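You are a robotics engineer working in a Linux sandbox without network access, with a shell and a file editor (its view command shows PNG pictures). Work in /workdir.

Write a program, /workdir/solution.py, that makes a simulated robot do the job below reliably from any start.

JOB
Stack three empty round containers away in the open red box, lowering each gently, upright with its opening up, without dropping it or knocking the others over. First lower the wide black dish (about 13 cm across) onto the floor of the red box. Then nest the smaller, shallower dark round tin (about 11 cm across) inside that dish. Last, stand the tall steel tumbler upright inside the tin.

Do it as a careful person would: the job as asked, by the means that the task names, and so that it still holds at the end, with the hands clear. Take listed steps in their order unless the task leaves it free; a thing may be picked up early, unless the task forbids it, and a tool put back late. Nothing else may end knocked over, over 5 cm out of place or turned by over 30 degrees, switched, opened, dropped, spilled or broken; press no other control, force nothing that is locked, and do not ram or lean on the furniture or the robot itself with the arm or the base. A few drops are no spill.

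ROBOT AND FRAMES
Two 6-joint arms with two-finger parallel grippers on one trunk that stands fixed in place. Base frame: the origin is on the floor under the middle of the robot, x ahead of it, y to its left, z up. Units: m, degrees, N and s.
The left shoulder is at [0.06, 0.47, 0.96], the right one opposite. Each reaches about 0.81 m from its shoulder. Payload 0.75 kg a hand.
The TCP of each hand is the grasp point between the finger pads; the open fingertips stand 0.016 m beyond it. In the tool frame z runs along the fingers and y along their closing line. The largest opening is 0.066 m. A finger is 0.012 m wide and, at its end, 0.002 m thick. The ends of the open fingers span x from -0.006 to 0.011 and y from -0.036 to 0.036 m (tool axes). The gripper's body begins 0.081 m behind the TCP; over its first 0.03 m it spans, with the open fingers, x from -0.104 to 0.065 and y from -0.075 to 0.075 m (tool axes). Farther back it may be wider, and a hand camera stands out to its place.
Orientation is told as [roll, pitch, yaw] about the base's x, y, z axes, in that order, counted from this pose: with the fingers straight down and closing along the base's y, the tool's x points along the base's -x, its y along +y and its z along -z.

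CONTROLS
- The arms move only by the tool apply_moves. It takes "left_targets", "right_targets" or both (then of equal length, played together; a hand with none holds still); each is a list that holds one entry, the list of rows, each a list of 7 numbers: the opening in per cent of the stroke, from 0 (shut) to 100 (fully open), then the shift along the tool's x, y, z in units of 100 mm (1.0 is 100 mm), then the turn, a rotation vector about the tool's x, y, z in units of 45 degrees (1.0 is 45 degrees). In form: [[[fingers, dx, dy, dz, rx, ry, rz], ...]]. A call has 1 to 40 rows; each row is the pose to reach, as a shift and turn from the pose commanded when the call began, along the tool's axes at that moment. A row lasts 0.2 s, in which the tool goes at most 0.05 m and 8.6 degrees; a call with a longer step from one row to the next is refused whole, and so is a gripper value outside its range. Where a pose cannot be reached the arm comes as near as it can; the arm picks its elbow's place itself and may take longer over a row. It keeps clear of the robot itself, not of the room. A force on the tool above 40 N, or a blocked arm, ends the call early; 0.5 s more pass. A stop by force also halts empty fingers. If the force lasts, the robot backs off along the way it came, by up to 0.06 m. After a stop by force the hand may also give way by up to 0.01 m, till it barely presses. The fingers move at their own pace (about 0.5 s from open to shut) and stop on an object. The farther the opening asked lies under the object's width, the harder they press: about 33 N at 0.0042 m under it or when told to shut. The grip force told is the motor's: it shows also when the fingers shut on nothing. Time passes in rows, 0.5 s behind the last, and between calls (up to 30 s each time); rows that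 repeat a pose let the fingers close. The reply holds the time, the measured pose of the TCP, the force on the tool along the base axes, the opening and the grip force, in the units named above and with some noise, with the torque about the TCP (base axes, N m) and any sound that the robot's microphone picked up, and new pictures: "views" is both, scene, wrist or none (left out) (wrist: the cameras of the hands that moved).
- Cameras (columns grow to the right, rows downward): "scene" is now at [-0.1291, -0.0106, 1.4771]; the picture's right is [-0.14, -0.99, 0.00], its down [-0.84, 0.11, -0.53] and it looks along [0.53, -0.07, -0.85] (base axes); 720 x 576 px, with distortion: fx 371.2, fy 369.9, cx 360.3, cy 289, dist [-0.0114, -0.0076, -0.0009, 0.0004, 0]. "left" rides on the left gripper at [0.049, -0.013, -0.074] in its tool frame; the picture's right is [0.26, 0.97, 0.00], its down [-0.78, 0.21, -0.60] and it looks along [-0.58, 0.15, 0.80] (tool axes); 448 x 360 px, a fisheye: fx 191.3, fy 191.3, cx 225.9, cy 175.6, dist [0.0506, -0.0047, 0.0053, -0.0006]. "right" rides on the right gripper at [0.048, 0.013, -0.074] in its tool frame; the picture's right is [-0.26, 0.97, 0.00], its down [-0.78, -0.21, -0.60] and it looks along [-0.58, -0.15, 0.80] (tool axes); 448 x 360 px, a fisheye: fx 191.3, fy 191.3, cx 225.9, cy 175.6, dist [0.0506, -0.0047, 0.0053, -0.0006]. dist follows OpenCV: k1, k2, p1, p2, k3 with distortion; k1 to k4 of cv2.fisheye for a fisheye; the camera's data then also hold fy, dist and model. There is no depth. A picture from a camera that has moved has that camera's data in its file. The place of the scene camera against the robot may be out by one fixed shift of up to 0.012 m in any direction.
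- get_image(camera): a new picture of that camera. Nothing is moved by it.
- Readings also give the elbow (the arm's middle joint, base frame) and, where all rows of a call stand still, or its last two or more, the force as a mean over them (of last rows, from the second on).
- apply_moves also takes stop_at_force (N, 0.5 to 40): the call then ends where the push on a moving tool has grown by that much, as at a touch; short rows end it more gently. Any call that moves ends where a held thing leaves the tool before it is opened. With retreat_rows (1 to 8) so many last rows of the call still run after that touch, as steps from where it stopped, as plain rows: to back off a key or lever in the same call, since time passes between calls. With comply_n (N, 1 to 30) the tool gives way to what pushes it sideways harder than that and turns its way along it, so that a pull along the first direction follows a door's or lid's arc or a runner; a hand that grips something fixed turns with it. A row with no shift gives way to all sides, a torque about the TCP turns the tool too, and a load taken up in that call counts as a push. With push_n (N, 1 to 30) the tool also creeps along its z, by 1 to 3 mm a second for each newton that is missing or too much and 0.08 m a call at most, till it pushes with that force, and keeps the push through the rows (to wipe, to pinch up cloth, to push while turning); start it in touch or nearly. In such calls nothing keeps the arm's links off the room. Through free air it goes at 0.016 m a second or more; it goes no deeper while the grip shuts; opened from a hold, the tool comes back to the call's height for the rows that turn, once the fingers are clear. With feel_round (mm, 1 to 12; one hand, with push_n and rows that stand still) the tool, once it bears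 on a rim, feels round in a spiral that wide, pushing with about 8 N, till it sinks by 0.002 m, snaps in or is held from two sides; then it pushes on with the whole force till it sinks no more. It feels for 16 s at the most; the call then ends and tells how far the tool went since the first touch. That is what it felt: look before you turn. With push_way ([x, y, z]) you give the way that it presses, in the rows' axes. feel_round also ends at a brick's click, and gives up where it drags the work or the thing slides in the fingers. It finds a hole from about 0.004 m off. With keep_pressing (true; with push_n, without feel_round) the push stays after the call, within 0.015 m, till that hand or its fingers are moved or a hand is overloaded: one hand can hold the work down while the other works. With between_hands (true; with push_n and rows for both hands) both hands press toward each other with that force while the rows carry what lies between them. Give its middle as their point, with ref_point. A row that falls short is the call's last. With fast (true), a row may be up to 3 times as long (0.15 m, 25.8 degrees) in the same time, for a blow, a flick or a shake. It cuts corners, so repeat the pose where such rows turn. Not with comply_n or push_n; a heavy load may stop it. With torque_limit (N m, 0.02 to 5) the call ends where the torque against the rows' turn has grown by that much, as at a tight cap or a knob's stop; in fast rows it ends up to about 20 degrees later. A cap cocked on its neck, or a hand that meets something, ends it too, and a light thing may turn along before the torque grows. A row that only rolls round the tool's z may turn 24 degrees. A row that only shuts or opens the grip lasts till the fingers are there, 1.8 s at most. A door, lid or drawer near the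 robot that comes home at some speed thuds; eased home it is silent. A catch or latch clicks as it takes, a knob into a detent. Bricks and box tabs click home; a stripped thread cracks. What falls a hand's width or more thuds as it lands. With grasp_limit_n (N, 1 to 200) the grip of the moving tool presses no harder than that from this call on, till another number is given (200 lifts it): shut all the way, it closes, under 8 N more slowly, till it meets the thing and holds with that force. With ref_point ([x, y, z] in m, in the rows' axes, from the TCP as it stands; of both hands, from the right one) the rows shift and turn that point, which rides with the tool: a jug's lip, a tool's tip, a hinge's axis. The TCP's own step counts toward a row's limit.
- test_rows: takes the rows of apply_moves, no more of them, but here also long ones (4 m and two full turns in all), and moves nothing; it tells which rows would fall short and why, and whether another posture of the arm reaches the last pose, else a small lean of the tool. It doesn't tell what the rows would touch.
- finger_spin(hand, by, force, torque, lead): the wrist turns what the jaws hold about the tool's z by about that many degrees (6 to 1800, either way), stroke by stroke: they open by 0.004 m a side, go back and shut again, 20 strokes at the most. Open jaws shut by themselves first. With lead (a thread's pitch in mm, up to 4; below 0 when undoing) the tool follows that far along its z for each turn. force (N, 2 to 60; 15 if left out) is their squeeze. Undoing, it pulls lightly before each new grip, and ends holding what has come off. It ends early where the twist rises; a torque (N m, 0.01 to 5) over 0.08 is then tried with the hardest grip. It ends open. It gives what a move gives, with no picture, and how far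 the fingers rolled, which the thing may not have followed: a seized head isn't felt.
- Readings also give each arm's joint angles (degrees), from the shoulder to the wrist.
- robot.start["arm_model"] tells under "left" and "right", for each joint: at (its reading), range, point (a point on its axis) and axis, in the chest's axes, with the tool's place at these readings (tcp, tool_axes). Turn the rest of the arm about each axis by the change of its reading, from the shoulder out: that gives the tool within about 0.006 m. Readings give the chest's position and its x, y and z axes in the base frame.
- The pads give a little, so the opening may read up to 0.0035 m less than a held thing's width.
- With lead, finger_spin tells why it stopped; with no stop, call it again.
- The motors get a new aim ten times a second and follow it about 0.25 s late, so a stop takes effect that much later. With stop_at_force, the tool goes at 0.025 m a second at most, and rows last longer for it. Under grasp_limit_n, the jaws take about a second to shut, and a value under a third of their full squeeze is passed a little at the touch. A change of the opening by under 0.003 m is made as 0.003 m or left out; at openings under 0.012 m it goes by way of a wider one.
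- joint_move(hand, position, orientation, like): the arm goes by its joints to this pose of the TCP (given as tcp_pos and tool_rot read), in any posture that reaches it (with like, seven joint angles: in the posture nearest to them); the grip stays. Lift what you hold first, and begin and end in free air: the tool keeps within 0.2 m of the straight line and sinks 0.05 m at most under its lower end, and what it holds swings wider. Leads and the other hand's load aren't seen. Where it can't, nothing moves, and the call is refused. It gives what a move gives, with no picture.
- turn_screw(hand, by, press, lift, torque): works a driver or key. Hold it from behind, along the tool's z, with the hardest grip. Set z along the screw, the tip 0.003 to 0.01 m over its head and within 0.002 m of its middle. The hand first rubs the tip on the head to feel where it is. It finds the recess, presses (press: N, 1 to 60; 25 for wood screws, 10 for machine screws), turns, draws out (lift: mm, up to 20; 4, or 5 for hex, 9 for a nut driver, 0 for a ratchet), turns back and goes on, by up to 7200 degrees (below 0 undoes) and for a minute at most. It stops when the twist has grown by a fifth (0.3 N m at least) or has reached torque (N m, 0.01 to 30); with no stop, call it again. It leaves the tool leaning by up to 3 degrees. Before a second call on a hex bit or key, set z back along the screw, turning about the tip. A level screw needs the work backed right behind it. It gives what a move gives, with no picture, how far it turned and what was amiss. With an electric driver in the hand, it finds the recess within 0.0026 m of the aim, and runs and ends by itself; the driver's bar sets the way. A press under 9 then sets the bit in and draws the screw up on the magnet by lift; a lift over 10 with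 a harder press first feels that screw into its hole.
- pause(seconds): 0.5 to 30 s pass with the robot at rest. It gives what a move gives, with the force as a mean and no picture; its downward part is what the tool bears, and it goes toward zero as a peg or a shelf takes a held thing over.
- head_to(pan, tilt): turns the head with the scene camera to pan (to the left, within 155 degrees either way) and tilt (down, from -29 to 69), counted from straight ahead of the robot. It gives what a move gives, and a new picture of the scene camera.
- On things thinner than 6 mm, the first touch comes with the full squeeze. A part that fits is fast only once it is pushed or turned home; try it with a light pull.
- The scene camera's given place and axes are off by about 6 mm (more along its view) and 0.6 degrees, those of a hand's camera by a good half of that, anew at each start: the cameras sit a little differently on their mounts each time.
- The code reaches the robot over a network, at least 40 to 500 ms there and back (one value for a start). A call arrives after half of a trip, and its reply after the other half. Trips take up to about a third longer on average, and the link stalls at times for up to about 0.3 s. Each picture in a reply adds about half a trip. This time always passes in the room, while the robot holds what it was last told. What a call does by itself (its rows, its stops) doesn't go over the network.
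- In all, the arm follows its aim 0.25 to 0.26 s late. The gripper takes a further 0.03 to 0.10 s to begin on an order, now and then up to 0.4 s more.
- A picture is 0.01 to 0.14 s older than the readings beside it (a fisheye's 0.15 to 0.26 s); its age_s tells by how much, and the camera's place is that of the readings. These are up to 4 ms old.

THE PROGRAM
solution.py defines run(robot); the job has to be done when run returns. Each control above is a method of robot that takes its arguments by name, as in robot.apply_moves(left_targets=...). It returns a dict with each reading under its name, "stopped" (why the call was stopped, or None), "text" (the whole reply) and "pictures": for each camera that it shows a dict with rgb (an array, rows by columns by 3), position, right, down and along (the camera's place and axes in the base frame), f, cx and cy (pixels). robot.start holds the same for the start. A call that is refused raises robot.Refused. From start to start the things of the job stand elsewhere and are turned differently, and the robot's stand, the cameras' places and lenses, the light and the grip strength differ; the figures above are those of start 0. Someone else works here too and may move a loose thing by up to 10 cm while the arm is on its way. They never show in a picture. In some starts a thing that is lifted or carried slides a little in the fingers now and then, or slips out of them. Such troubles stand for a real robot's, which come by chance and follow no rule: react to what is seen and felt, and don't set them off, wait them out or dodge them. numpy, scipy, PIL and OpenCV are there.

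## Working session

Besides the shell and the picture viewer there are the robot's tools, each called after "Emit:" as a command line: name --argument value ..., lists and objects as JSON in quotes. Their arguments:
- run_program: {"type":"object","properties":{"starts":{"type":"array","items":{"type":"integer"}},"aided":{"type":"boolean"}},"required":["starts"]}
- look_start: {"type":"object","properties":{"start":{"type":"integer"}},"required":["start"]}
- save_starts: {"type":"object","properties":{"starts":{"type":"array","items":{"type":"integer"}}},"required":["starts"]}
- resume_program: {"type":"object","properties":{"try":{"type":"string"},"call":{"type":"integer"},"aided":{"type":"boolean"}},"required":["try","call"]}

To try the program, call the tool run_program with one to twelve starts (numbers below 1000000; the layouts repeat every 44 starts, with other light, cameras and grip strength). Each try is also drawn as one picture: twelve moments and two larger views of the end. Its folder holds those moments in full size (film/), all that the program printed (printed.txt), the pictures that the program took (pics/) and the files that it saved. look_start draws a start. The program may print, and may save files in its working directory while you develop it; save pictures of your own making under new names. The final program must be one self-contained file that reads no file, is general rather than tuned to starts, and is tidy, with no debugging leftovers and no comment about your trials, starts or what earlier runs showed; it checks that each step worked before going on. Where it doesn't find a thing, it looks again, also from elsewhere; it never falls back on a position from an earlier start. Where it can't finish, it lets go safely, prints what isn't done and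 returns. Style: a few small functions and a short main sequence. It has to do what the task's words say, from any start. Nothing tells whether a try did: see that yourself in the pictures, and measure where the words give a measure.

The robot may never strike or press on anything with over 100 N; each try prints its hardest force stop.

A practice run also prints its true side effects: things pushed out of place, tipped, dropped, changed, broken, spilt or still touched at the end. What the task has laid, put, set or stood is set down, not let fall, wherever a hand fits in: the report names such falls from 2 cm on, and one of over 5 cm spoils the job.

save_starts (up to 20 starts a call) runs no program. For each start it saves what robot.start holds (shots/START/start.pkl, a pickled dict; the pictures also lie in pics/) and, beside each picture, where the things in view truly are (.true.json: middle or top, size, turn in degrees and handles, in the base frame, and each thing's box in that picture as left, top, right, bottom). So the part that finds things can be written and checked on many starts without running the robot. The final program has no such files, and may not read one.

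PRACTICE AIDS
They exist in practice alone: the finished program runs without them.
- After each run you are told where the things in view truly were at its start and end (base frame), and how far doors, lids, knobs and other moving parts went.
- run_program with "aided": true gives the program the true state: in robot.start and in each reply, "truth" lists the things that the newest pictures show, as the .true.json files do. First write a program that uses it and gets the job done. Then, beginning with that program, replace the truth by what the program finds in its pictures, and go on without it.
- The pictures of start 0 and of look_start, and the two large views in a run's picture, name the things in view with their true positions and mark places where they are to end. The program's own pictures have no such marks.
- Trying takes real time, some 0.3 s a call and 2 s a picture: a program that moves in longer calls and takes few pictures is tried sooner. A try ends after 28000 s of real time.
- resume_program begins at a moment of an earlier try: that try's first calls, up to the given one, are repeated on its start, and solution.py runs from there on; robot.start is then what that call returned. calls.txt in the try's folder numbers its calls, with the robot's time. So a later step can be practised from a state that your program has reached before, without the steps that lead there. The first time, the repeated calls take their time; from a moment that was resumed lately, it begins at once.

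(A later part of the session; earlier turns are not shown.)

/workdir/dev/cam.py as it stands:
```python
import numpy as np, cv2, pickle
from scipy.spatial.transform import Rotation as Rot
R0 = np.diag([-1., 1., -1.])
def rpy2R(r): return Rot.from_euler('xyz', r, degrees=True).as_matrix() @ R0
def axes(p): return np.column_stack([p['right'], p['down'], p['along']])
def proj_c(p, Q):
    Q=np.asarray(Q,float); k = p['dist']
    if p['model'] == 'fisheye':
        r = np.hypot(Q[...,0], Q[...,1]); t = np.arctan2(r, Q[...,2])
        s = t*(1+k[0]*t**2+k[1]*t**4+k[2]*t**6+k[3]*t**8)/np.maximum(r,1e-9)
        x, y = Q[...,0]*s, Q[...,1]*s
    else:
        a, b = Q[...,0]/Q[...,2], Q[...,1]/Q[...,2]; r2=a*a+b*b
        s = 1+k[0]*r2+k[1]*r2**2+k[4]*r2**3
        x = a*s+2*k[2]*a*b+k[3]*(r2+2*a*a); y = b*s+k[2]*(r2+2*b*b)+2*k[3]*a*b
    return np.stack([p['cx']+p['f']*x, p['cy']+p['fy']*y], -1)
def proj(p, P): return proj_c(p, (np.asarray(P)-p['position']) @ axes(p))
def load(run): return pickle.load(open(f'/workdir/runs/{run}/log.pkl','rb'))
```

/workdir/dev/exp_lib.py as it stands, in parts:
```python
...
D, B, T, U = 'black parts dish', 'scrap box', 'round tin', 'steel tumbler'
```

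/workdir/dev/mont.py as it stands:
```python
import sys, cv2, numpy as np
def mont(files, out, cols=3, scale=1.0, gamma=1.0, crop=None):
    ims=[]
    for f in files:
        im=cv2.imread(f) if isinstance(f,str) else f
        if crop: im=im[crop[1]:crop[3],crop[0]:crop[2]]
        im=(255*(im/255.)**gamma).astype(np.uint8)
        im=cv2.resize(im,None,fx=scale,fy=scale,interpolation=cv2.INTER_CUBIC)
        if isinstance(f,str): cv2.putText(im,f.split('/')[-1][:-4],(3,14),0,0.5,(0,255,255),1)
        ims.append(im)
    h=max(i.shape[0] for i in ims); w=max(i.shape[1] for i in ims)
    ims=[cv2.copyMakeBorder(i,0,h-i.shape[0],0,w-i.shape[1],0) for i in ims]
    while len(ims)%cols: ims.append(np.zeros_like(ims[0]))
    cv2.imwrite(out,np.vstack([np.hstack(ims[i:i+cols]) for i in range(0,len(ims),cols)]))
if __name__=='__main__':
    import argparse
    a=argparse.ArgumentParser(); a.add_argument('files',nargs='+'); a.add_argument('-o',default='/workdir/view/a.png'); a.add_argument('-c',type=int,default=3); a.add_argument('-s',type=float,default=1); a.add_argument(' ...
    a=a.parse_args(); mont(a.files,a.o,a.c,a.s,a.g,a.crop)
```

View /workdir/runs/007_start8/film.png

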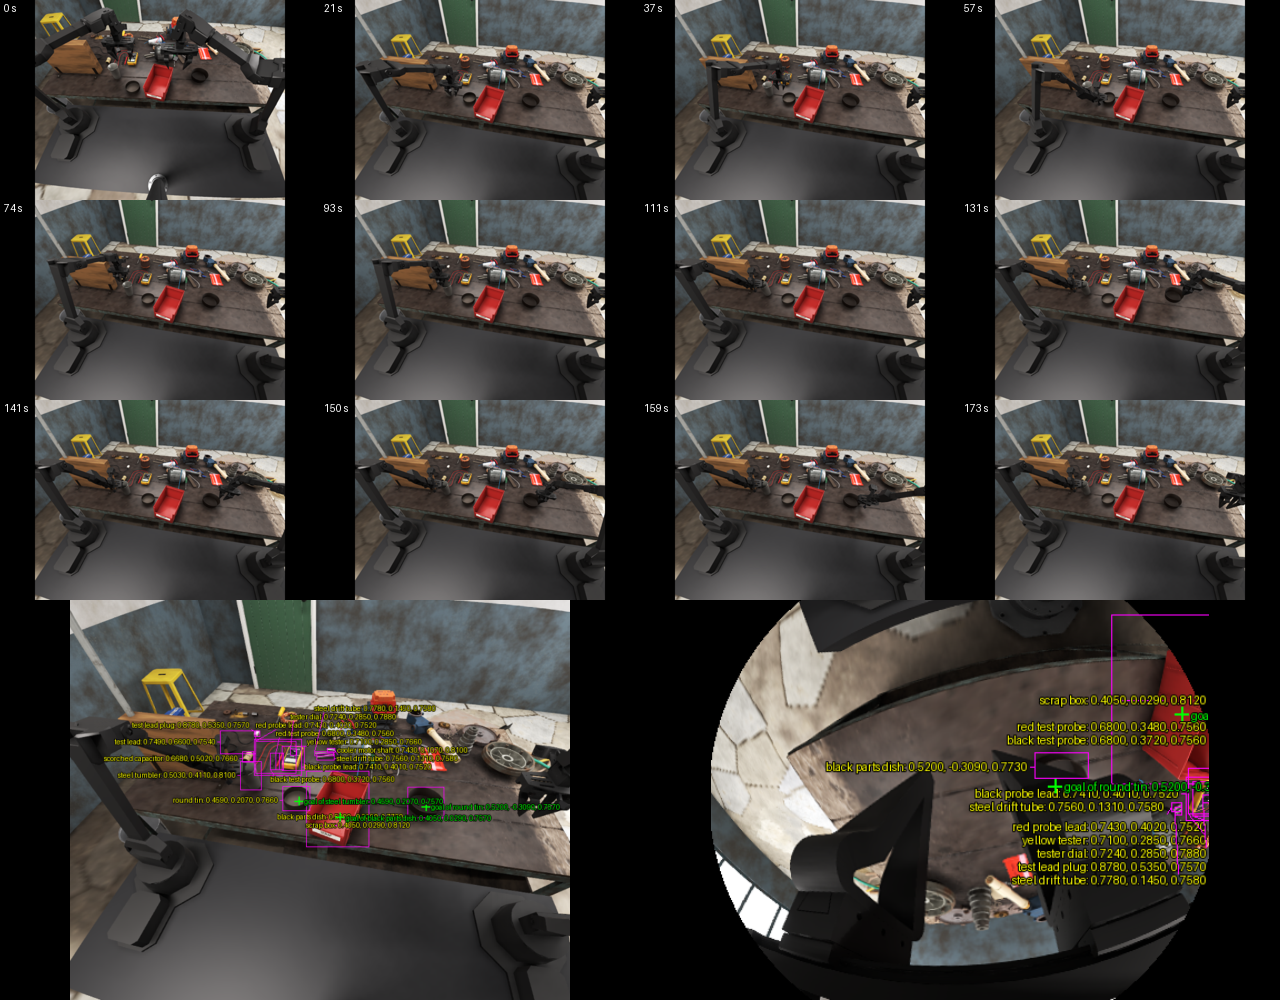

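```bash
cd /workdir/dev; cat > kin.py <<'EOF'
import numpy as np
from scipy.spatial.transform import Rotation as Rot
IDX=[0,1,3,4,5,6]
def make(model, chest):
    at=np.radians(np.array(model['at'])[IDX]); pts=np.array(model['point'])[IDX]+chest; ax=np.array(model['axis'])[IDX]; ax/=np.linalg.norm(ax,axis=1)[:,None]
    tcp=np.array(model['tcp'])+chest; T=np.array(model['tool_axes']).T
    U,_,V=np.linalg.svd(T); T=U@V
    def fk(q):
        R=np.eye(3); t=np.zeros(3); A=[];P=[]
        for i in range(6):
            A.append(R@ax[i]); P.append(R@pts[i]+t)
            r=Rot.from_rotvec(ax[i]*(q[i]-at[i])).as_matrix()
            t=t+R@(pts[i]-r@pts[i]); R=R@r
        p=R@tcp+t; A=np.array(A); P=np.array(P)
        return p,R@T,np.vstack([np.cross(A,p-P).T,A.T])
    def ik(p,R,q):
        q=q.copy()
        for _ in range(30):
            a,b,J=fk(q); e=np.r_[p-a,Rot.from_matrix(R@b.T).as_rotvec()]
            q+=np.linalg.solve(J.T@J+1e-8*np.eye(6),J.T@e)
            if np.abs(e).max()<1e-7: break
        return q
    return fk,ik
EOF
cat > a2.py <<'EOF'
from cam import *
import kin
np.set_printoptions(linewidth=200,suppress=True,precision=2)
L=load('007_start8'); s=L[0][1]
K={h:kin.make(s['arm_model'][h],np.array(s['chest position'])) for h in('left','right')}
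prev={}
for i,(tag,r) in enumerate(L[1:]):
    if r.get('stopped'): print(i,tag,r['stopped'], r['text'][:300])
    for h in r['cmd']:
        if h+'_joint angles' not in r: continue
        if h in prev and np.allclose(prev[h][0][0],r['cmd'][h][0]) : continue
        q=np.radians(np.array(r[h+'_joint angles'])[kin.IDX]); fk,ik=K[h]
        p,R,J=fk(q); qm=ik(np.array(r[h+'_tcp_pos']),rpy2R(r[h+'_tool_rot']),q); qc=ik(*r['cmd'][h],q)
        tau=J.T@np.r_[r[h+'_force'],r[h+'_ft_torque']]
        if h in prev and (h=='right' or i<24): print(i,h[0],tag[:4].ljust(4),'dq',np.degrees(qm-prev[h][1]).round(1),'cmd-q',np.degrees(qc-qm),'tau',tau,'fkerr',np.linalg.norm(p-r[h+'_tcp_pos']).round(4))
        prev[h]=(r['cmd'][h],qm)
EOF
python3 a2.py; sed -n '78,84p' ../runs/007_start8/calls.txt | cut -c1-200
```

```text
4 l to   dq [ 13.5  28.6  -5.   -0.2 -23.9  13.6] cmd-q [-0.06 -0.38 -0.88  0.23  0.22 -0.16] tau [-0.14  1.35  5.59 -0.05  3.39 -0.03] fkerr 0.0005
5 l to   dq [  0.1   5.5   2.9   0.4 -10.2  -0.1] cmd-q [-0.22 -0.57  0.36  0.09 -0.07 -0.27] tau [ 0.3  -2.61 -2.89  0.06 -0.53 -0.01] fkerr 0.0001
6 l hove dq [-0.2  3.6  2.7  0.  -5.6 -0.1] cmd-q [-0.17 -0.61  0.26 -0.08  0.05 -0.2 ] tau [ 0.16 -2.83 -3.08  0.16 -0.59  0.05] fkerr 0.0004
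7 l down dq [-0.2  5.1  1.4  0.  -6.5 -0.2] cmd-q [ 0.05 -0.33 -0.04 -0.3   0.02  0.08] tau [-0.03 -2.67 -2.5   0.03 -0.37  0.03] fkerr 0.0003
9 l to   dq [ 0.3 -5.7 -2.  -0.3  9.9  0.1] cmd-q [-0.05 -2.23 -0.89  0.2   0.37 -0.14] tau [-0.44  3.81  2.75 -0.28 -0.08 -0.03] fkerr 0.0003
10 l lift dq [ 0.1 -3.  -1.1  0.2  1.7  0. ] cmd-q [-0.16 -2.04 -1.14  0.08  0.48  0.02] tau [-0.23  3.89  3.04 -0.1   0.04 -0.02] fkerr 0.0002
11 l back dq [ -0.3   8.3   3.   -0.4 -11.4  -0.2] cmd-q [ 0.05  0.03  0.06  0.18 -0.27  0.12] tau [ 0.03 -2.68 -1.9  -0.06 -0.   -0.05] fkerr 0.0006
13 l to   dq [  0.1 -11.9  -6.7   0.3  21.2   0.1] cmd-q [ 0.14 -2.33 -1.06 -0.06  0.88  0.19] tau [-0.12  3.36  2.6  -0.1  -0.14 -0.02] fkerr 0.0003
15 l to   dq [ -1.6  14.1 -23.1   0.1   7.2  -1.7] cmd-q [-0.26 -0.33 -0.82 -0.16  0.44 -0.11] tau [-0.02  1.9   5.98 -0.04  3.34 -0.  ] fkerr 0.0005
16 l to   dq [-0.3  4.4  2.8 -0.2 -8.2 -0.2] cmd-q [-0.19 -0.52  0.41 -0.11 -0.3  -0.04] tau [ 0.14 -2.74 -2.52  0.23 -0.45  0.09] fkerr 0.0003
17 l hove dq [ 0.   2.7  2.5 -0.1 -5.   0.1] cmd-q [-0.16 -0.39  0.33  0.04 -0.3  -0.09] tau [-0.29 -2.97 -2.76 -0.13 -0.55 -0.01] fkerr 0.0003
18 l down dq [-0.   4.5  1.2 -0.  -5.5 -0. ] cmd-q [-0.1  -0.3  -0.04  0.21 -0.2  -0.13] tau [-0.17 -1.7  -0.24 -0.04  0.69 -0.  ] fkerr 0.0006
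20 l to   dq [-0.  -3.9 -1.5  0.1  7.9 -0. ] cmd-q [ 0.01 -2.71 -0.94  0.07  0.56 -0.09] tau [ 0.37  4.83  3.28  0.06  0.15 -0.03] fkerr 0.0004
21 l lift dq [ 0.  -2.7 -2.1 -0.1  2.5  0.1] cmd-q [ 0.07 -2.98 -0.63  0.21  0.11 -0.2 ] tau [-0.44  4.74  3.4  -0.21  0.24 -0.03] fkerr 0.0003
22 l back dq [ -0.    6.6   3.6   0.3 -10.6  -0.2] cmd-q [-0.09 -0.28 -0.   -0.07 -0.03 -0.04] tau [ 0.23 -0.59  1.02  0.12  0.84  0.03] fkerr 0.0008
83 r to   dq [ 16.1  45.6 -32.6  10.  -15.   13.4] cmd-q [-0.01  0.56 -1.36  0.16 -0.21 -0.19] tau [ 0.06  1.69  5.26 -0.56  3.55 -0.04] fkerr 0.0004
84 r to   dq [ 0.2  5.   2.4  0.8 -8.6 -1.9] cmd-q [-0.18  0.13  0.31  0.21 -1.12 -0.36] tau [ 0.29 -2.51 -1.89  0.16 -0.07 -0.04] fkerr 0.0005
85 r hove dq [-0.1  2.1  4.1  0.6 -6.2 -1.2] cmd-q [-0.21  0.39 -0.55  0.08 -0.11 -0.27] tau [ 0.26 -2.33 -1.9   0.17 -0.2  -0.02] fkerr 0.0004
86 r down dq [-0.1  4.6  0.5  0.4 -4.6 -1.2] cmd-q [-0.13  0.1  -0.49  0.3   0.09 -0.29] tau [ 0.55 -2.48 -1.23  0.27  0.39  0.  ] fkerr 0.0002
88 r to   dq [-0.1 -3.2 -2.1 -0.8  8.3  1.7] cmd-q [ 0.07 -2.88 -0.87  0.05  0.32 -0.08] tau [-0.24  4.55  2.32 -0.38 -0.48 -0.  ] fkerr 0.0002
89 r lift dq [ 0.2 -3.5 -1.5 -0.1  2.   0.6] cmd-q [ 0.   -2.83 -0.88  0.02  0.07 -0.08] tau [-0.32  4.93  2.69 -0.44 -0.42  0.01] fkerr 0.001
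90 r back dq [ -0.2   6.8   3.3   1.2 -10.   -2.5] cmd-q [-0.05 -0.09 -0.14  0.07 -0.16 -0.12] tau [-0.12 -2.83 -0.52  0.1   1.15 -0.09] fkerr 0.0006
92 r to   dq [-0.  -8.2 -8.  -1.8 18.6  4. ] cmd-q [ 0.18 -3.11 -0.05 -0.06  0.27  0.36] tau [-0.13  4.08  2.28 -0.24 -0.39 -0.01] fkerr 0.0004
94 r to   dq [-0.3 -0.1  1.7 -0.1 -2.1 -0.6] cmd-q [ 0.   -2.61  0.68  0.19 -0.42 -0.02] tau [-0.35 -0.66 -4.93  0.24 -3.18  0.01] fkerr 0.0002
95 r to   dq [-0.1 -0.1  5.9  0.8 -9.5 -1.8] cmd-q [ 0.06 -0.81  0.51  0.37 -0.62 -0.21] tau [ 0.2  -1.91 -2.57  0.25 -0.75  0.02] fkerr 0.0006
96 r hove dq [-0.2  3.9  1.5  0.6 -4.5 -1.1] cmd-q [ 0.27  0.15 -0.09  0.48 -0.38 -0.23] tau [-0.18 -3.05 -2.42  0.05 -0.3  -0.04] fkerr 0.0006
97 r down dq [ 0.3  6.   0.1  1.1 -4.5 -1.5] cmd-q [ 0.18 -0.48  0.02  0.29 -0.77 -0.12] tau [ 0.15  0.51  4.21 -0.28  2.94 -0.01] fkerr 0.0005
99 r to   dq [ 0.1 -4.6 -0.8 -1.2  6.3  2.2] cmd-q [-0.04 -2.79 -0.98 -0.06  0.52  0.1 ] tau [-0.34  4.58  2.46 -0.45 -0.37  0.01] fkerr 0.0004
100 r lift dq [-0.1 -2.6 -2.5 -0.2  3.5  0.2] cmd-q [-0.14 -3.   -0.47 -0.13 -0.11  0.32] tau [ 0.09  4.99  2.47 -0.23 -0.54  0.01] fkerr 0.0004
101 r back dq [  0.1   6.9   3.7   1.7 -10.1  -2.5] cmd-q [ 0.08 -0.1  -0.33  0.05 -0.49 -0.02] tau [-0.47 -1.27  0.98 -0.24  1.39 -0.06] fkerr 0.0004
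103 r to   dq [ 0.1 -9.8 -5.7 -2.5 17.3  4.7] cmd-q [-0.3  -2.29 -1.49 -0.09  1.08 -0.07] tau [ 0.06  3.82  1.89 -0.13 -0.58 -0.01] fkerr 0.0007
105 r to   dq [  2.4 -16.4  27.8  -4.7 -41.2   4.3] cmd-q [-0.13 -2.37  0.5   0.49 -1.04 -0.62] tau [-0.84  1.15 -3.8  -0.02 -2.15  0.06] fkerr 0.0005
106 r to   dq [ -0.1   2.    5.1   5.3 -12.3  -6.1] cmd-q [-0.14  0.12 -0.01  0.44 -0.54 -0.29] tau [ 0.48 -2.59 -2.44  0.05 -0.6  -0.06] fkerr 0.0006
107 r hove dq [-0.1  6.8  0.3  4.9 -4.7 -4.6] cmd-q [-0.06  0.06 -0.15 -0.52 -0.21  0.52] tau [-0.31 -2.57 -2.35  0.05 -0.68  0.02] fkerr 0.0006
108 r down dq [  0.    5.9   0.6  15.7  -5.8 -15.7] cmd-q [ 0.    0.11 -0.35  0.9  -0.19 -1.19] tau [-0.95 -2.02 -1.54 -0.08 -0.42 -0.08] fkerr 0.0004
110 r to   dq [  0.   -6.1  -0.8 -20.2   9.   19.8] cmd-q [ 0.03 -2.57 -1.03 -0.72  0.52  1.03] tau [-0.34  5.57  3.71 -0.13  0.89  0.01] fkerr 0.0005
111 r lift dq [ 0.1 -3.6 -1.4 -1.4  2.2  1.6] cmd-q [-0.01 -2.62 -1.02 -0.66  0.44  1.1 ] tau [-0.23  6.03  4.17 -0.14  1.02 -0.  ] fkerr 0.0005
112 r back dq [ -0.1   9.7   2.   18.4 -11.1 -18.8] cmd-q [-0.03  0.11 -0.25  4.02 -0.31 -3.82] tau [-0.62 -2.62 -1.12 -0.16 -0.13 -0.16] fkerr 0.0004
114 r to   dq [ -0.1 -15.1  -4.  -22.   21.   22.8] cmd-q [ 0.18 -2.03 -1.35 -0.31  0.67  0.3 ] tau [-0.27  3.94  2.83 -0.01  0.5   0.08] fkerr 0.0001
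115 r to   dq [ -6.4 -32.5   1.6  -6.6  61.   -4. ] cmd-q [ 0.1  -1.37 -0.99 -0.14  0.66  0.11] tau [ 0.14  1.76  1.65  0.32 -0.74  0.06] fkerr 0.0004
78 113.8 s apply_moves
79 116.8 s apply_moves
80 119.3 s apply_moves
81 120.1 s apply_moves
82 121.0 s apply_moves
83 121.1 s get_image
84 123.4 s apply_moves
```

```bash
cd /workdir/dev; python3 -c "
from cam import *
L=load('007_start8')
for i in (80,81,82):
    t,r=L[i]; print(i,t,r['stopped'],[k for k in r if not k.startswith(('left_','right_'))]); print('\n'.join(l for l in r['text'].split('\n') if not l.startswith(('right_','chest','head','left_f','left_e')))[:900])
import collections
c=collections.Counter()
for t,r in L:
    for l in r['text'].split('\n'):
        if not l.startswith(('right_','chest','head','left_','time_s','left joints','right joints')): c[l[:230]]+=1
print(c)
"
```

```text
80 to None ['stopped', 'text', 'time_s', "left joints allow a turn about the tool's z of", 'chest position', 'chest axes', 'head pan, tilt', 'truth', 'pictures', 'cmd']
time_s: 119.3
left_tcp_pos: [0.4898, 0.4404, 0.8539]
left_tool_rot: [-9.2, -40.1, 6.7]
left_mean force: [1.08, -1.72, 0.24]
left_grip_width: 0.0334
left_joint angles: [2.4, 11.3, 0.0, 131.1, 134.7, 4.7, -127.9]
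left joints allow a turn about the tool's z of: [0.0, 0.0]
81 to None ['stopped', 'text', 'time_s', 'left hand out of reach, approached as far as the arm can', "left joints allow a turn about the tool's z of", 'chest position', 'chest axes', 'head pan, tilt', 'truth', 'pictures', 'cmd']
time_s: 120.1
left_tcp_pos: [0.4898, 0.4404, 0.8539]
left_tool_rot: [-9.2, -40.1, 6.7]
left_grip_width: 0.0334
left_joint angles: [2.4, 11.3, 0.0, 131.1, 134.7, 4.7, -127.9]
left hand out of reach, approached as far as the arm can: row 1 (row 1: the arm can't take that pose from this posture; short by 0.021 m and 2.0 degrees)
left joints allow a turn about the tool's z of: [50.0, -310.0]
82 to None ['stopped', 'text', 'time_s', 'left hand out of reach, approached as far as the arm can', "left joints allow a turn about the tool's z of", 'chest position', 'chest axes', 'head pan, tilt', 'truth', 'pictures', 'cmd']
time_s: 121.0
left_tcp_pos: [0.4873, 0.4408, 0.8519]
left_tool_rot: [-9.0, -39.4, 6.6]
left_grip_width: 0.0334
left_joint angles: [2.4, 11.3, 0.0, 131.3, 129.7, 4.2, -122.9]
left hand out of reach, approached as far as the arm can: row 1 (row 1: the arm can't take that pose from this posture; short by 0.033 m and 6.0 degrees)
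left joints allow a turn about the tool's z of: [70.0, -300.0]
Counter({'taken': 10, "left hand out of reach, approached as far as the arm can: row 1 (row 1: the arm can't take that pose from this posture; short by 0.021 m and 2.0 degrees)": 1, "left hand out of reach, approached as far as the arm can: row 1 (row 1: the arm can't take that pose from this posture; short by 0.033 m and 6.0 degrees)": 1})
```

```bash
cd /workdir/dev; cat > boxcal.py <<'EOF'
from cam import *
from scipy.optimize import least_squares
np.set_printoptions(linewidth=200,suppress=True,precision=4)
L=load('004_start0'); pics={t:r['pictures']['right'] for t,r in L if t.startswith('box')}
# hand-picked points in the 2x montage
names='Wt Lt Wf Lff Lfb Hf Lfw Wfw fl'.split(); x0=np.array([.074,.116,.066,.105,.105,.065,.11,.07,.008])
def pts(x):
    Wt,Lt,Wf,Lff,Lfb,Hf,Lfw,Wfw,fl=x; H=.125; F=.004
    d={}
    for s,n in((1,'L'),(-1,'R')):
        d['ftop'+n]=[Lt,s*Wt,H]; d['btop'+n]=[-Lt,s*Wt,H]; d['ffl'+n]=[Lff,s*Wf,F]; d['bfl'+n]=[-Lfb,s*Wf,F]; d['fw'+n]=[Lfw,s*Wfw,Hf]; d['flange'+n]=[Lt,s*(Wt-fl),H]
    return d
obs={'box1':((0,0),{'bflR':(267,53),'fflR':(402,346),'fwR':(403,407),'ftopR':(378,483),'flangeR':(398,483),'fwL':(604,356),'ftopL':(648,428),'flangeL':(632,432)}),
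'box2':((896,0),{'ftopR':(921,247),'flangeR':(930,270),'fwR':(1004,227),'fflR':(1069,185),'bflR':(1383,42),'bflL':(1435,254),'btopL':(1510,375)}),
'box3':((0,540),{'ftopR':(218,642),'flangeR':(228,670),'fwR':(297,655),'fflR':(343,637),'fflL':(414,810),'fwL':(399,876),'ftopL':(391,966),'flangeL':(383,953),'bflL':(719,752),'bflR':(700,548)}),
'box4':((896,540),{'btopL':(997,735),'bflL':(1143,689),'bflR':(1225,858),'fflL':(1490,572)})}
c=np.array([.46,-.154,.75]); Rb=Rot.from_euler('z',3,degrees=True).as_matrix()
def cam(t,d):
    p=dict(pics[t]); A=Rot.from_rotvec(d[3:]).as_matrix()@axes(p); p.update(position=p['position']+d[:3],right=A[:,0],down=A[:,1],along=A[:,2]); return p
def res(z):
    P=pts(z[:9]); r=[]
    for i,(t,(o,d)) in enumerate(obs.items()):
        p=cam(t,z[9+6*i:15+6*i])
        for k,uv in d.items(): r+=list(proj(p,c+Rb@P[k])-((np.array(uv)-o+.5)/2-.5))
    return np.r_[r,(z[1]-.1165)*1e4,z[9:].reshape(-1,6)[:,:3].ravel()*20]
s=least_squares(res,np.r_[x0,np.zeros(24)],loss='soft_l1')
print(dict(zip(names,s.x[:9].round(4)))); print(res(s.x).round(1))
for i,t in enumerate(obs): print(t,s.x[9+6*i:12+6*i]*1000,np.degrees(s.x[12+6*i:15+6*i]))
EOF
python3 boxcal.py
```

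```text
{'Wt': np.float64(0.0721), 'Lt': np.float64(0.1165), 'Wf': np.float64(0.0673), 'Lff': np.float64(0.1114), 'Lfb': np.float64(0.1105), 'Hf': np.float64(0.0692), 'Lfw': np.float64(0.115), 'Wfw': np.float64(0.0622), 'fl': np.float64(0.0099)}
[-0.1 -0.4  1.6 -0.4  0.6  0.3  0.4  1.  -1.5 -0.3 -2.2  1.5  0.8 -0.8 -0.5 -0.2 -0.6  2.5  0.1 -0.5  0.4 -1.  -0.2 -0.1 -0.3  0.4  1.3  0.2 -0.3 -0.3 -1.3  0.2  0.1 -0.1 -0.2 -0.5 -1.7 -0.1  2.3
  8.5  0.5  0.2  0.5 -0.7  0.  -1.3 -0.5  0.1  0.5  1.5 -0.4  0.  -0.  -0.3  1.3 -0.2 -0.3  0.5 -0.   0.2  0.2 -0.  -0.1  0.2 -0.  -0.   0.1 -0.1  0.  -0.1  0. ]
box1 [ 8.5231  8.2377 -1.111 ] [-0.7494  0.0863 -0.7001]
box2 [-2.6058  8.2131 -1.9795] [-0.2507 -0.6928  0.0506]
box3 [-0.9635  7.2118 -2.9341] [ 0.489  -0.5104 -0.0738]
box4 [ 0.1557 -2.7888  1.3528] [ 0.259  -1.0512  0.6068]
```

```bash
cd /workdir/dev; cat > plan0.py <<'EOF'
import numpy as np, json, itertools
from scipy.spatial.transform import Rotation as Rot
def layout(s):
    t={}
    for c in ['left','right','scene']:
        for x in json.load(open(f'/workdir/shots/{s}/pics/000_{c}.true.json'))['things']: t[x['name']]=x
    return {k:np.array(t[n]['centre'][:2]) for k,n in (('dish','black parts dish'),('tin','round tin'),('tum','steel tumbler'),('box','scrap box'))}, t['scrap box']['yaw']-90
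SH={'L':np.array([.06,.47,.96]),'R':np.array([.06,-.47,.96])}
def grip_pts(g=0.01):
    P=[]
    for z,hx,oy in ((-.012,.014,.013),(-.03,.021,.02),(-.05,.028,.027),(-.07,.021,.027)):
        P+=[(x,s*(oy+g/2),z) for x in(-hx,0,hx) for s in(-1,1)]
    P+=[(x,y,-.081) for x in(-.021,-.007,.007,.021) for y in np.linspace(-.075,.075,16)]
    P+=[(x,y,-.105) for x in(-.025,.025) for y in np.linspace(-.075,.075,6)]
    P+=[(x,y,z) for x,z in((-.04,-.09),(-.05,-.118),(-.06,-.118),(-.07,-.115),(-.08,-.11),(-.092,-.105),(-.104,-.099),(-.118,-.135)) for y in(-.022,0,.022)]
    P+=[(x,y,z) for x,z in((.035,-.083),(.045,-.077),(.055,-.072),(.066,-.085)) for y in(-.026,0,.026)]
    return np.array(P)
WALLS=np.array([[0,.0715,.1175,.003,.125],[0,-.0715,.1175,.003,.125],[-.110,0,.0075,.075,.125],[.1145,0,.003,.075,.07],[.1155,.068,.002,.007,.125],[.1155,-.068,.002,.007,.125]])
def wall_clear(P):
    d=np.abs(P[...,None,:2]-WALLS[:,:2])-WALLS[:,2:4]; dz=P[...,None,2]-.75-WALLS[:,4]
    q=np.concatenate([d,dz[...,None]],-1)
    return (np.linalg.norm(np.maximum(q,0),axis=-1)+np.minimum(q.max(-1),0)).min((-1,-2))
def pose(c,r,zr,az,flip,tilt,lean,depth):
    # y along outward radial
    R=Rot.from_euler('ZXY',np.column_stack([az-90,-lean,tilt]),degrees=True).as_matrix()@np.diag([-1.,1,-1])
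    R=R*np.stack([flip,flip,np.ones_like(flip)],-1)[:,None,:]
    a=np.radians(az); rim=np.column_stack([c[...,0]+r*np.cos(a),c[...,1]+r*np.sin(a),zr+0*a])
    return rim+R[:,:,2]*(depth-.016)[:,None],R
if __name__=='__main__':
    G=grip_pts()
    for name,r,zr,h,leans,depths in (('dish',.065,.80,.046,(11,5,0,-4),(.013,.018)),('tin',.053,.788,.032,(0,-4,-8),(.013,.018))):
        g=np.array(list(itertools.product((-.025,-.012,0,.012,.025,.032),np.r_[np.arange(-40,41,10),np.arange(140,221,10)],(1,-1),(-20,-15,-10,-5,0,5,10,15,20),leans,depths)),float)
        u,az,fl,t,le,de=g.T
        c=np.column_stack([u-(0.004*np.cos(np.radians(az)) if name=='tin' else 0),0*u])
        p,R=pose(c,r,zr,az,fl,t,le,de)
        cl=wall_clear(p[:,None]+np.einsum('nij,kj->nki',R,G))
        w=p-.2*R[:,:,2]
        print(name)
        out=[]
        for s in range(44):
            o,yaw=layout(s); Rb=Rot.from_euler('z',yaw,degrees=True).as_matrix(); W=w@Rb.T+np.r_[o['box'],0]
            row=f'{s:2d} box {o["box"]} front {((yaw+180)%360-180):5.0f} '; best=9
            for arm in 'LR':
                lo=np.linalg.norm(W-SH[arm],axis=1); hi=np.linalg.norm(W+[0,0,.885+h-zr]-SH[arm],axis=1)
                ok=cl>=.004
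                simple=ok&(t==0)&(le==leans[0])&(de>.015)
                i=np.where(ok)[0][np.argmin(hi[ok])]; best=min(best,hi[simple].min())
                if hi[i]<.64: row+=f'| {arm} simple {hi[simple].min():.3f} best {hi[i]:.3f} lo {lo[i]:.3f} {g[i]} '
            if best>.585: print(row)
EOF
python3 -c "import numpy as np; np.set_printoptions(suppress=True,linewidth=200); exec(open('plan0.py').read())" | sed 's/  */ /g'
```

```text
dish
 0 box [ 0.46 -0.154] front 3 | R simple 0.588 best 0.469 lo 0.438 [ 0. 180. -1. -10. 0. 0.013] 
 3 box [ 0.43 -0.01] front 0 | L simple 0.663 best 0.566 lo 0.542 [ 0.012 180. 1. 15. -4. 0.013] | R simple 0.650 best 0.550 lo 0.524 [ 0. 180. -1. -10. 0. 0.013] 
 6 box [ 0.479 -0.107] front -4 | R simple 0.622 best 0.513 lo 0.486 [ 0. 180. -1. -10. 0. 0.013] 
10 box [ 0.43 -0.087] front 0 | L simple 0.719 best 0.626 lo 0.604 [ 0.012 180. 1. 15. -4. 0.013] | R simple 0.600 best 0.493 lo 0.464 [ 0. 180. -1. -10. 0. 0.013] 
12 box [0.47 0.064] front 42 | L simple 0.592 best 0.546 lo 0.522 [ -0.025 -10. -1. -20. -4. 0.013] | R simple 0.764 best 0.627 lo 0.605 [ 0. 180. -1. -10. 0. 0.013] 
13 box [0.397 0.003] front -8 | L simple 0.641 best 0.534 lo 0.508 [ 0. 180. 1. 10. 0. 0.013] | R simple 0.627 best 0.542 lo 0.517 [ 0.012 180. -1. -15. -4. 0.013] 
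17 box [ 0.416 -0.014] front -13 | L simple 0.671 best 0.556 lo 0.530 [ 0. 180. 1. 10. 0. 0.013] | R simple 0.622 best 0.541 lo 0.516 [ 0.012 180. -1. -15. -4. 0.013] 
18 box [ 0.518 -0.198] front -4 | R simple 0.611 best 0.490 lo 0.461 [ 0. 180. -1. -10. 0. 0.013] 
20 box [ 0.42 -0.001] front 29 | L simple 0.614 best 0.561 lo 0.537 [ 0.012 180. 1. 15. -4. 0.013] | R simple 0.676 best 0.545 lo 0.519 [ 0. 180. -1. -10. 0. 0.013] 
21 box [ 0.531 -0.211] front 1 | R simple 0.621 best 0.494 lo 0.465 [ 0. 180. -1. -10. 0. 0.013] 
22 box [ 0.501 -0.046] front 0 | L simple 0.737 best 0.634 lo 0.612 [ 0. 180. 1. 10. 0. 0.013] | R simple 0.678 best 0.567 lo 0.542 [ 0. 180. -1. -10. 0. 0.013] 
25 box [ 0.437 -0.091] front 71 | L simple 0.627 best 0.592 lo 0.572 [ 0. -10. -1. -20. 11. 0.013] | R simple 0.620 best 0.491 lo 0.462 [ 0. 180. 1. 10. 0. 0.013] 
28 box [0.425 0.004] front -42 | L simple 0.685 best 0.550 lo 0.524 [ 0. 180. 1. 10. 0. 0.013] | R simple 0.603 best 0.561 lo 0.538 [-0.012 10. 1. 20. -4. 0.013] 
32 box [ 0.571 -0.276] front -1 | R simple 0.634 best 0.503 lo 0.475 [ 0. 180. -1. -10. 0. 0.013] 
36 box [ 0.542 -0.122] front 61 | R simple 0.678 best 0.548 lo 0.522 [ 0. 180. 1. 10. 0. 0.013] 
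37 box [0.491 0.062] front 6 | L simple 0.655 best 0.552 lo 0.527 [ 0. 180. 1. 10. 0. 0.013] | R simple 0.748 best 0.637 lo 0.615 [ 0. 180. -1. -10. 0. 0.013] 
38 box [ 0.479 -0.16 ] front 45 | R simple 0.617 best 0.484 lo 0.454 [ 0. 180. 1. 10. 0. 0.013] 
tin
 3 box [ 0.43 -0.01] front 0 | L simple 0.603 best 0.568 lo 0.549 [ 0.032 190. 1. 20. -4. 0.013] | R simple 0.588 best 0.554 lo 0.534 [ 0.032 170. -1. -20. -4. 0.013] 
20 box [ 0.42 -0.001] front 29 | L simple 0.594 best 0.549 lo 0.530 [ 0.025 190. 1. 20. -8. 0.018] | R simple 0.592 best 0.557 lo 0.537 [ 0.025 140. 1. -20. -4. 0.013] 
22 box [ 0.501 -0.046] front 0 | L simple 0.674 best 0.640 lo 0.623 [ 0.032 190. 1. 20. -4. 0.013] | R simple 0.609 best 0.578 lo 0.559 [ 0.025 140. 1. -20. -4. 0.013] 
28 box [0.425 0.004] front -42 | L simple 0.595 best 0.561 lo 0.542 [ 0.025 220. -1. 20. -4. 0.013] | R simple 0.599 best 0.553 lo 0.535 [ 0.012 10. 1. 20. -8. 0.018] 
36 box [ 0.542 -0.122] front 61 | R simple 0.595 best 0.560 lo 0.541 [ 0.025 220. -1. 20. -4. 0.013] 
37 box [0.491 0.062] front 6 | L simple 0.591 best 0.557 lo 0.539 [ 0.032 190. 1. 20. -4. 0.018] 
```

```bash
cd /workdir/dev; cat > plan1.py <<'EOF'
import numpy as np, json, itertools, time, sys
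from scipy.spatial.transform import Rotation as Rot
from plan0 import layout, grip_pts, WALLS, SH
np.set_printoptions(suppress=True,linewidth=200,precision=3)
G=grip_pts()
KIND={'dish':dict(r=.065,h=.046,flare=11,depths=(.022,.014)),'tin':dict(r=.053,h=.032,flare=0,depths=(.019,.013)),'tum':dict(r=.036,h=.114,flare=4,depths=(.025,))}
L1,L2,L3=.3059,.3,.2
def ik(p,R,sh):
    w=p-L3*R[...,2]-sh; d=np.linalg.norm(w,axis=-1); psi=np.arctan2(w[...,1],w[...,0])
    beta=np.arccos(w[...,2]/d)+np.arccos(np.clip((L2**2+d*d-L1**2)/(2*L2*d),-1,1))
    c,s,cb,sb=np.cos(psi),np.sin(psi),np.cos(beta),np.sin(beta)
    f=np.stack([c*sb,s*sb,cb],-1)
    m=np.einsum('...i,...ij->...j',f,R)
    return d,np.degrees(np.arccos(np.clip(m[...,2],-1,1))),np.degrees(np.arctan2(m[...,1],-m[...,0]))
def options(k):
    K=KIND[k]
    grips=np.array(list(itertools.product((1,-1),range(-35,36,5),K['depths'])),float)
    st=np.array(list(itertools.product(range(0,360,15),(0,5,11) if k=='dish' else (0,5))),float)
    fl,t,de=[np.repeat(v,len(st)) for v in grips.T]; az,dr=[np.tile(v,len(grips)) for v in st.T]
    return grips,st,fl,t,de,az,dr
def costs(k,spots,zb,world,yaw0=0,inbox=False):
    K=KIND[k]; grips,st,fl,t,de,az,dr=options(k); az=az+yaw0
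    R=Rot.from_euler('ZXY',np.column_stack([az-90,dr-K['flare'],t]),degrees=True).as_matrix()@np.diag([-1.,1,-1])
    R=R*np.stack([fl,fl,np.ones_like(fl)],-1)[:,None,:]
    a=np.radians(az); off=np.column_stack([K['r']*np.cos(a),K['r']*np.sin(a),zb+K['h']+0*a])+R[:,:,2]*(de-.016)[:,None]
    pts=(off[:,None]+np.einsum('nij,kj->nki',R,G if inbox or k!='x' else G)).astype(np.float32)
    out=[];arg=[];info=[]
    bc,yaw=world['box']; c,s=np.cos(np.radians(yaw)),np.sin(np.radians(yaw))
    for sp in spots:
        p=off+[*sp,0]; C=[]
        for arm in 'LR':
            d0,b0,s0=ik(p,R,SH[arm]); d1,b1,s1=ik(p+[0,0,.893-zb],R,SH[arm])
            d=np.maximum(d0,d1)
            C.append(np.where((d<.597)&(np.minimum(b0,b1)>22)&(np.maximum(b0,b1)<120)&(np.maximum(abs(s0),abs(s1))<165),(np.maximum(d-.565,0)/.03)**2,np.inf))
        C=np.array(C); ok=np.isfinite(C).any(0)
        P=pts[ok]+np.array([*sp,0],np.float32); x,y,z=P[...,0]-bc[0],P[...,1]-bc[1],P[...,2]-.75
        u,v=c*x+s*y,c*y-s*x; cl=z.min(1)
        for wu,wv,hu,hv,h in (WALLS if inbox else [(0,0,.1175,.075,.125)]):
            q=np.maximum(abs(u-wu)-hu,0)**2+np.maximum(abs(v-wv)-hv,0)**2+np.maximum(z-h,0)**2; cl=np.minimum(cl,np.sqrt(q.min(1)))
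        for n,cc in world['cups'].items():
            if n!=k: cl=np.minimum(cl,np.sqrt((np.maximum(np.hypot(P[...,0]-cc[0],P[...,1]-cc[1])-KIND[n]['r'],0)**2+np.maximum(z-KIND[n]['h'],0)**2).min(1)))
        lo,hi=(.002,.010) if inbox else (.006,.02)
        full=np.zeros(len(ok)); full[ok]=cl
        C+=np.where(full>lo,2*(np.maximum(hi-full,0)/(hi-lo))**2,np.inf)+(dr/(11 if k=='dish' else 7))**2+.5*(t/20)**2+.5*(de<.015)
        C=C.reshape(2*len(grips),len(st)); out.append(C.min(1)); arg.append(C.argmin(1)); info.append(full.reshape(len(grips),-1))
    return np.array(out),np.array(arg),info,grips,st
def free_spots(k,world):
    r=KIND[k]['r']; bc,yaw=world['box']; c,s=np.cos(np.radians(yaw)),np.sin(np.radians(yaw)); S=[]
    for x in np.arange(world['edge']+r+.012,.56,.025):
        for y in np.arange(-.3,.301,.02):
            u,v=c*(x-bc[0])+s*(y-bc[1]),c*(y-bc[1])-s*(x-bc[0])
            if np.hypot(max(abs(u)-.1175,0),max(abs(v)-.075,0))<r+.02: continue
            if any(np.hypot(x-cc[0],y-cc[1])<r+KIND[n]['r']+.025 for n,cc in world['cups'].items() if n!=k): continue
            if max(np.hypot(x-.06,y-.47),np.hypot(x-.06,y+.47))<.78: S.append((x,y))
    return np.array(S)
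if __name__=='__main__':
  for s in range(44):
    o,yaw=layout(s); t0=time.time()
    edge=min(min(o[k][0]-KIND[k]['r'] for k in KIND),o['box'][0]-.11*abs(np.cos(np.radians(yaw)))-.07*abs(np.sin(np.radians(yaw))),.33)
    world={'box':(o['box'],yaw),'cups':{k:o[k] for k in KIND},'edge':edge}
    ax=np.array([np.cos(np.radians(yaw)),np.sin(np.radians(yaw))]); US=(-.025,-.012,0,.012,.025,.032); res={}
    for k,zb in (('dish',.754),('tin',.756),('tum',.758)):
        A=costs(k,[o[k]],.75,world); Z=costs(k,[o['box']+u*ax for u in US],zb,world,yaw,True); S=free_spots(k,world); M=costs(k,S,.75,world)
        grips,st=A[3:]; n=len(grips); rows=[]
        def desc(X,i,g): return f'az{st[X[1][i,g],0]:.0f} dr{st[X[1][i,g],1]:.0f} cl{1000*X[2][i][g%n,X[1][i,g]]:.0f}'
        def gd(g): return f'{"LR"[g//n]} t{grips[g%n,1]:.0f} d{grips[g%n,2]*1000:.0f}'
        for i,u in enumerate(US):
            d=A[0][0]+Z[0][i]; g=d.argmin(); best=(d[g],f'{gd(g)} [{desc(A,0,g)} > {desc(Z,i,g)}]')
            a=A[0][0]+M[0]; b=M[0]+Z[0][i]; tot=a.min(1)+b.min(1)+3; j=tot.argmin()
            if tot[j]<best[0]: best=(tot[j],f'{gd(a[j].argmin())} via {S[j]} {gd(b[j].argmin())} [{desc(M,j,b[j].argmin())} > {desc(Z,i,b[j].argmin())}]')
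            rows.append(best)
        res[k]=rows; del world['cups'][k]
    i=np.argmin([sum(res[k][i][0] for k in res) for i in range(len(US))])
    print(s,'u',US[i],' | '.join(f'{k} {res[k][i][0]:.1f} {res[k][i][1] if res[k][i][0]>2 else res[k][i][1][:1]}' for k in res),flush=True)
EOF
time python3 plan1.py
```

```text
0 u -0.025 dish 0.4 R | tin 1.7 R | tum 3.1 L t0 d25 via [0.378 0.   ] R t0 d25 [az240 dr0 cl21 > az105 dr0 cl13]Traceback (most recent call last):
  File "/workdir/dev/plan1.py", line 69, in <module>
    a=A[0][0]+M[0]; b=M[0]+Z[0][i]; tot=a.min(1)+b.min(1)+3; j=tot.argmin()
      ~~~~~~~^~~~~
ValueError: operands could not be broadcast together with shapes (120,) (0,) 

real	0m3.124s
user	0m3.014s
sys	0m0.218s
```

```bash
cd /workdir/dev; sed -i 's/    return np.array(S)$/    return np.array(S+[(2,2)])/' plan1.py; time python3 plan1.py 2>&1 | sed 's/  */ /g'
```

```text
0 u -0.025 dish 0.4 R | tin 1.7 R | tum 3.1 L t0 d25 via [0.378 0. ] R t0 d25 [az240 dr0 cl21 > az105 dr0 cl13]
1 u -0.012 dish 0.1 R | tin 2.9 R t-20 d19 [az165 dr0 cl15 > az330 dr0 cl4] | tum 3.0 L t0 d25 via [ 0.321 -0.02 ] R t0 d25 [az165 dr0 cl88 > az0 dr0 cl50]
2 u -0.025 dish 0.1 R | tin 5.0 L t0 d19 via [0.395 0.06 ] R t-15 d19 [az165 dr0 cl25 > az330 dr0 cl4] | tum 3.8 L t0 d25 via [0.378 0.04 ] R t-15 d25 [az195 dr0 cl35 > az0 dr0 cl41]
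3 u 0.032 dish 1.7 R | tin 1.0 L | tum 1.7 L
4 u 0 dish 0.8 R | tin 0.1 L | tum 0.0 L
5 u -0.025 dish 0.1 R | tin 4.7 L t15 d19 via [0.375 0.04 ] R t0 d19 [az180 dr0 cl17 > az345 dr0 cl10] | tum 3.2 L t0 d25 via [0.358 0.02 ] R t-5 d25 [az195 dr0 cl26 > az90 dr0 cl14]
6 u 0.032 dish 1.7 R | tin 1.4 R | tum 3.6 L t0 d25 via [0.362 0.04 ] R t-15 d25 [az195 dr0 cl35 > az165 dr0 cl42]
7 u -0.025 dish 0.1 R | tin 0.0 R | tum 3.0 L t0 d25 via [ 0.32 -0.02] R t0 d25 [az165 dr0 cl77 > az0 dr0 cl50]
8 u 0 dish 0.9 R | tin 0.1 L | tum 0.0 L
9 u -0.025 dish 0.1 R | tin 4.1 R t35 d19 [az285 dr0 cl21 > az0 dr0 cl4] | tum 3.6 L t-35 d25 [az0 dr0 cl107 > az165 dr0 cl11]
10 u 0.032 dish 1.7 R | tin 4.2 L t35 d19 [az105 dr0 cl30 > az180 dr0 cl4] | tum 4.2 L t0 d25 via [0.368 0.06 ] R t-20 d25 [az180 dr0 cl29 > az120 dr0 cl16]
11 u -0.025 dish 0.1 R | tin 0.0 R | tum 3.1 L t0 d25 via [0.378 0. ] R t0 d25 [az240 dr0 cl96 > az0 dr0 cl50]
12 u -0.025 dish inf L t-35 d22 [az0 dr0 cl0 > az330 dr0 cl4] | tin 1.3 L | tum 0.2 L
13 u -0.025 dish 1.7 R | tin 1.1 L | tum 0.0 L
14 u -0.012 dish 0.2 R | tin 5.5 L t0 d19 via [0.395 0.08 ] R t-20 d19 [az180 dr0 cl17 > az330 dr0 cl4] | tum 3.8 L t0 d25 via [0.378 0.04 ] R t-15 d25 [az195 dr0 cl37 > az0 dr0 cl41]
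15 u -0.012 dish 0.1 R | tin 3.2 L t0 d19 via [0.377 0.04 ] R t0 d19 [az210 dr0 cl19 > az345 dr0 cl10] | tum 3.0 L t0 d25 via [0.36 0. ] R t0 d25 [az225 dr0 cl29 > az30 dr0 cl25]
16 u -0.025 dish 0.1 R | tin 3.0 L t0 d19 via [0.395 0.02 ] R t0 d19 [az210 dr0 cl26 > az345 dr0 cl10] | tum 3.1 L t0 d25 via [0.378 0. ] R t0 d25 [az240 dr0 cl53 > az285 dr0 cl13]
17 u 0.032 dish 1.7 R | tin 1.0 L | tum 1.6 L
18 u -0.025 dish 1.2 R | tin 3.0 L t0 d19 via [ 0.395 -0.02 ] R t0 d19 [az180 dr0 cl41 > az345 dr0 cl10] | tum 3.9 L t-15 d25 via [ 0.378 -0.02 ] R t0 d25 [az210 dr0 cl68 > az135 dr0 cl19]
19 u 0.025 dish 1.7 R | tin 0.4 L | tum 1.2 L
20 u 0 dish 2.2 R t0 d14 [az0 dr0 cl56 > az255 dr0 cl4] | tin 0.9 L | tum 0.6 L
21 u -0.025 dish 1.7 R | tin 0.2 R | tum 6.0 L t30 d25 via [ 0.378 -0.06 ] R t0 d25 [az165 dr0 cl78 > az135 dr0 cl19]
22 u 0.032 dish 2.1 R t5 d14 [az0 dr0 cl55 > az270 dr0 cl5] | tin 5.1 L t35 d19 [az0 dr0 cl31 > az180 dr0 cl4] | tum 5.8 L t0 d25 via [0.378 0.1 ] R t-30 d25 [az180 dr0 cl25 > az165 dr0 cl24]
23 u -0.025 dish 2.2 R t5 d14 [az0 dr0 cl55 > az270 dr0 cl5] | tin 0.1 L | tum 0.0 L
24 u -0.025 dish 0.1 R | tin 0.0 R | tum 3.0 L t0 d25 via [0.369 0. ] R t0 d25 [az240 dr0 cl116 > az0 dr0 cl50]
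25 u 0.012 dish 1.7 R | tin 4.8 L t-35 d19 [az45 dr0 cl31 > az0 dr0 cl2] | tum 3.6 L t-35 d25 [az0 dr0 cl107 > az345 dr0 cl17]
26 u 0 dish 0.2 R | tin 0.4 L | tum 1.3 L
27 u -0.025 dish 0.1 R | tin 4.2 R t-35 d19 [az180 dr0 cl16 > az0 dr0 cl4] | tum 3.9 L t-5 d25 via [0.366 0.04 ] R t-15 d25 [az195 dr0 cl26 > az0 dr0 cl41]
28 u 0.032 dish 1.7 R | tin 1.2 L | tum 1.6 L
29 u 0.025 dish 1.7 R | tin 2.0 L t15 d19 [az45 dr0 cl23 > az0 dr0 cl6] | tum 2.4 L t25 d25 [az150 dr0 cl110 > az0 dr0 cl33]
30 u -0.025 dish 0.1 R | tin 3.8 L t0 d19 via [0.348 0.06 ] R t0 d19 [az195 dr0 cl19 > az345 dr0 cl10] | tum 3.0 L t0 d25 via [0.331 0.02 ] R t0 d25 [az210 dr0 cl21 > az0 dr0 cl50]
31 u -0.025 dish 0.1 R | tin 0.0 R | tum 3.1 L t0 d25 via [0.378 0. ] R t0 d25 [az240 dr0 cl82 > az0 dr0 cl50]
32 u -0.025 dish 1.7 R | tin 1.4 R | tum 3.1 L t0 d25 via [0.378 0. ] R t0 d25 [az240 dr0 cl116 > az135 dr0 cl19]
33 u -0.025 dish 0.3 R | tin 0.0 R | tum 3.0 L t0 d25 via [0.347 0. ] R t0 d25 [az210 dr0 cl116 > az75 dr0 cl13]
34 u 0.032 dish 1.7 R | tin 4.6 L t35 d19 [az90 dr0 cl31 > az180 dr0 cl4] | tum 3.5 L t35 d25 [az150 dr0 cl107 > az225 dr0 cl24]
35 u 0 dish 3.2 R t-25 d14 [az0 dr0 cl49 > az345 dr0 cl9] | tin 0.1 L | tum 0.0 L
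36 u -0.025 dish 1.9 R | tin 5.6 R t-35 d19 [az180 dr0 cl31 > az0 dr5 cl4] | tum 3.1 L t0 d25 via [0.358 0. ] R t0 d25 [az225 dr0 cl109 > az150 dr0 cl21]
37 u -0.025 dish 3.4 R t5 d14 [az105 dr0 cl55 > az255 dr0 cl3] | tin 1.7 L | tum 0.2 L
38 u -0.025 dish 1.4 R | tin 3.0 L t0 d19 via [ 0.395 -0.02 ] R t0 d19 [az180 dr0 cl32 > az15 dr0 cl10] | tum 3.1 L t0 d25 via [0.378 0. ] R t0 d25 [az240 dr0 cl64 > az75 dr0 cl13]
39 u 0 dish 0.2 R | tin 0.1 L | tum 0.4 L
40 u -0.025 dish 0.1 R | tin 3.0 L t0 d19 via [0.395 0. ] R t0 d19 [az195 dr0 cl22 > az345 dr0 cl10] | tum 3.6 L t15 d25 via [ 0.378 -0.02 ] R t0 d25 [az210 dr0 cl38 > az0 dr0 cl50]
41 u 0.025 dish 1.7 R | tin 1.8 L | tum 2.3 L t-25 d25 [az0 dr0 cl110 > az330 dr0 cl32]
42 u -0.025 dish 0.3 R | tin 3.0 L t0 d19 via [ 0.391 -0.02 ] R t0 d19 [az180 dr0 cl41 > az345 dr0 cl10] | tum 3.0 L t0 d25 via [0.374 0. ] R t0 d25 [az240 dr0 cl78 > az0 dr0 cl50]
43 u -0.025 dish 0.1 R | tin 0.1 L | tum 0.0 L
real	1m30.300s
user	1m28.626s
sys	0m1.450s
```

```bash
cd /workdir/dev; python3 -c "
from cam import *
from mont import mont
L=load('007_start8'); ims=[]
for i,(t,r) in enumerate(L):
    if t in('hover','down','lift'):
        p=r['pictures']; c='left' if 'left' in p else 'right'
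        ims.append((t,p[c]['rgb'][...,::-1].copy()))
sel=[3,4,5,9,10,11,12,13,14,21,22,23]
mont([ims[i][1] for i in sel],'/workdir/view/a.png',3,1.25,0.7,(0,0,448,260))
"
```

```text
(no output)
```

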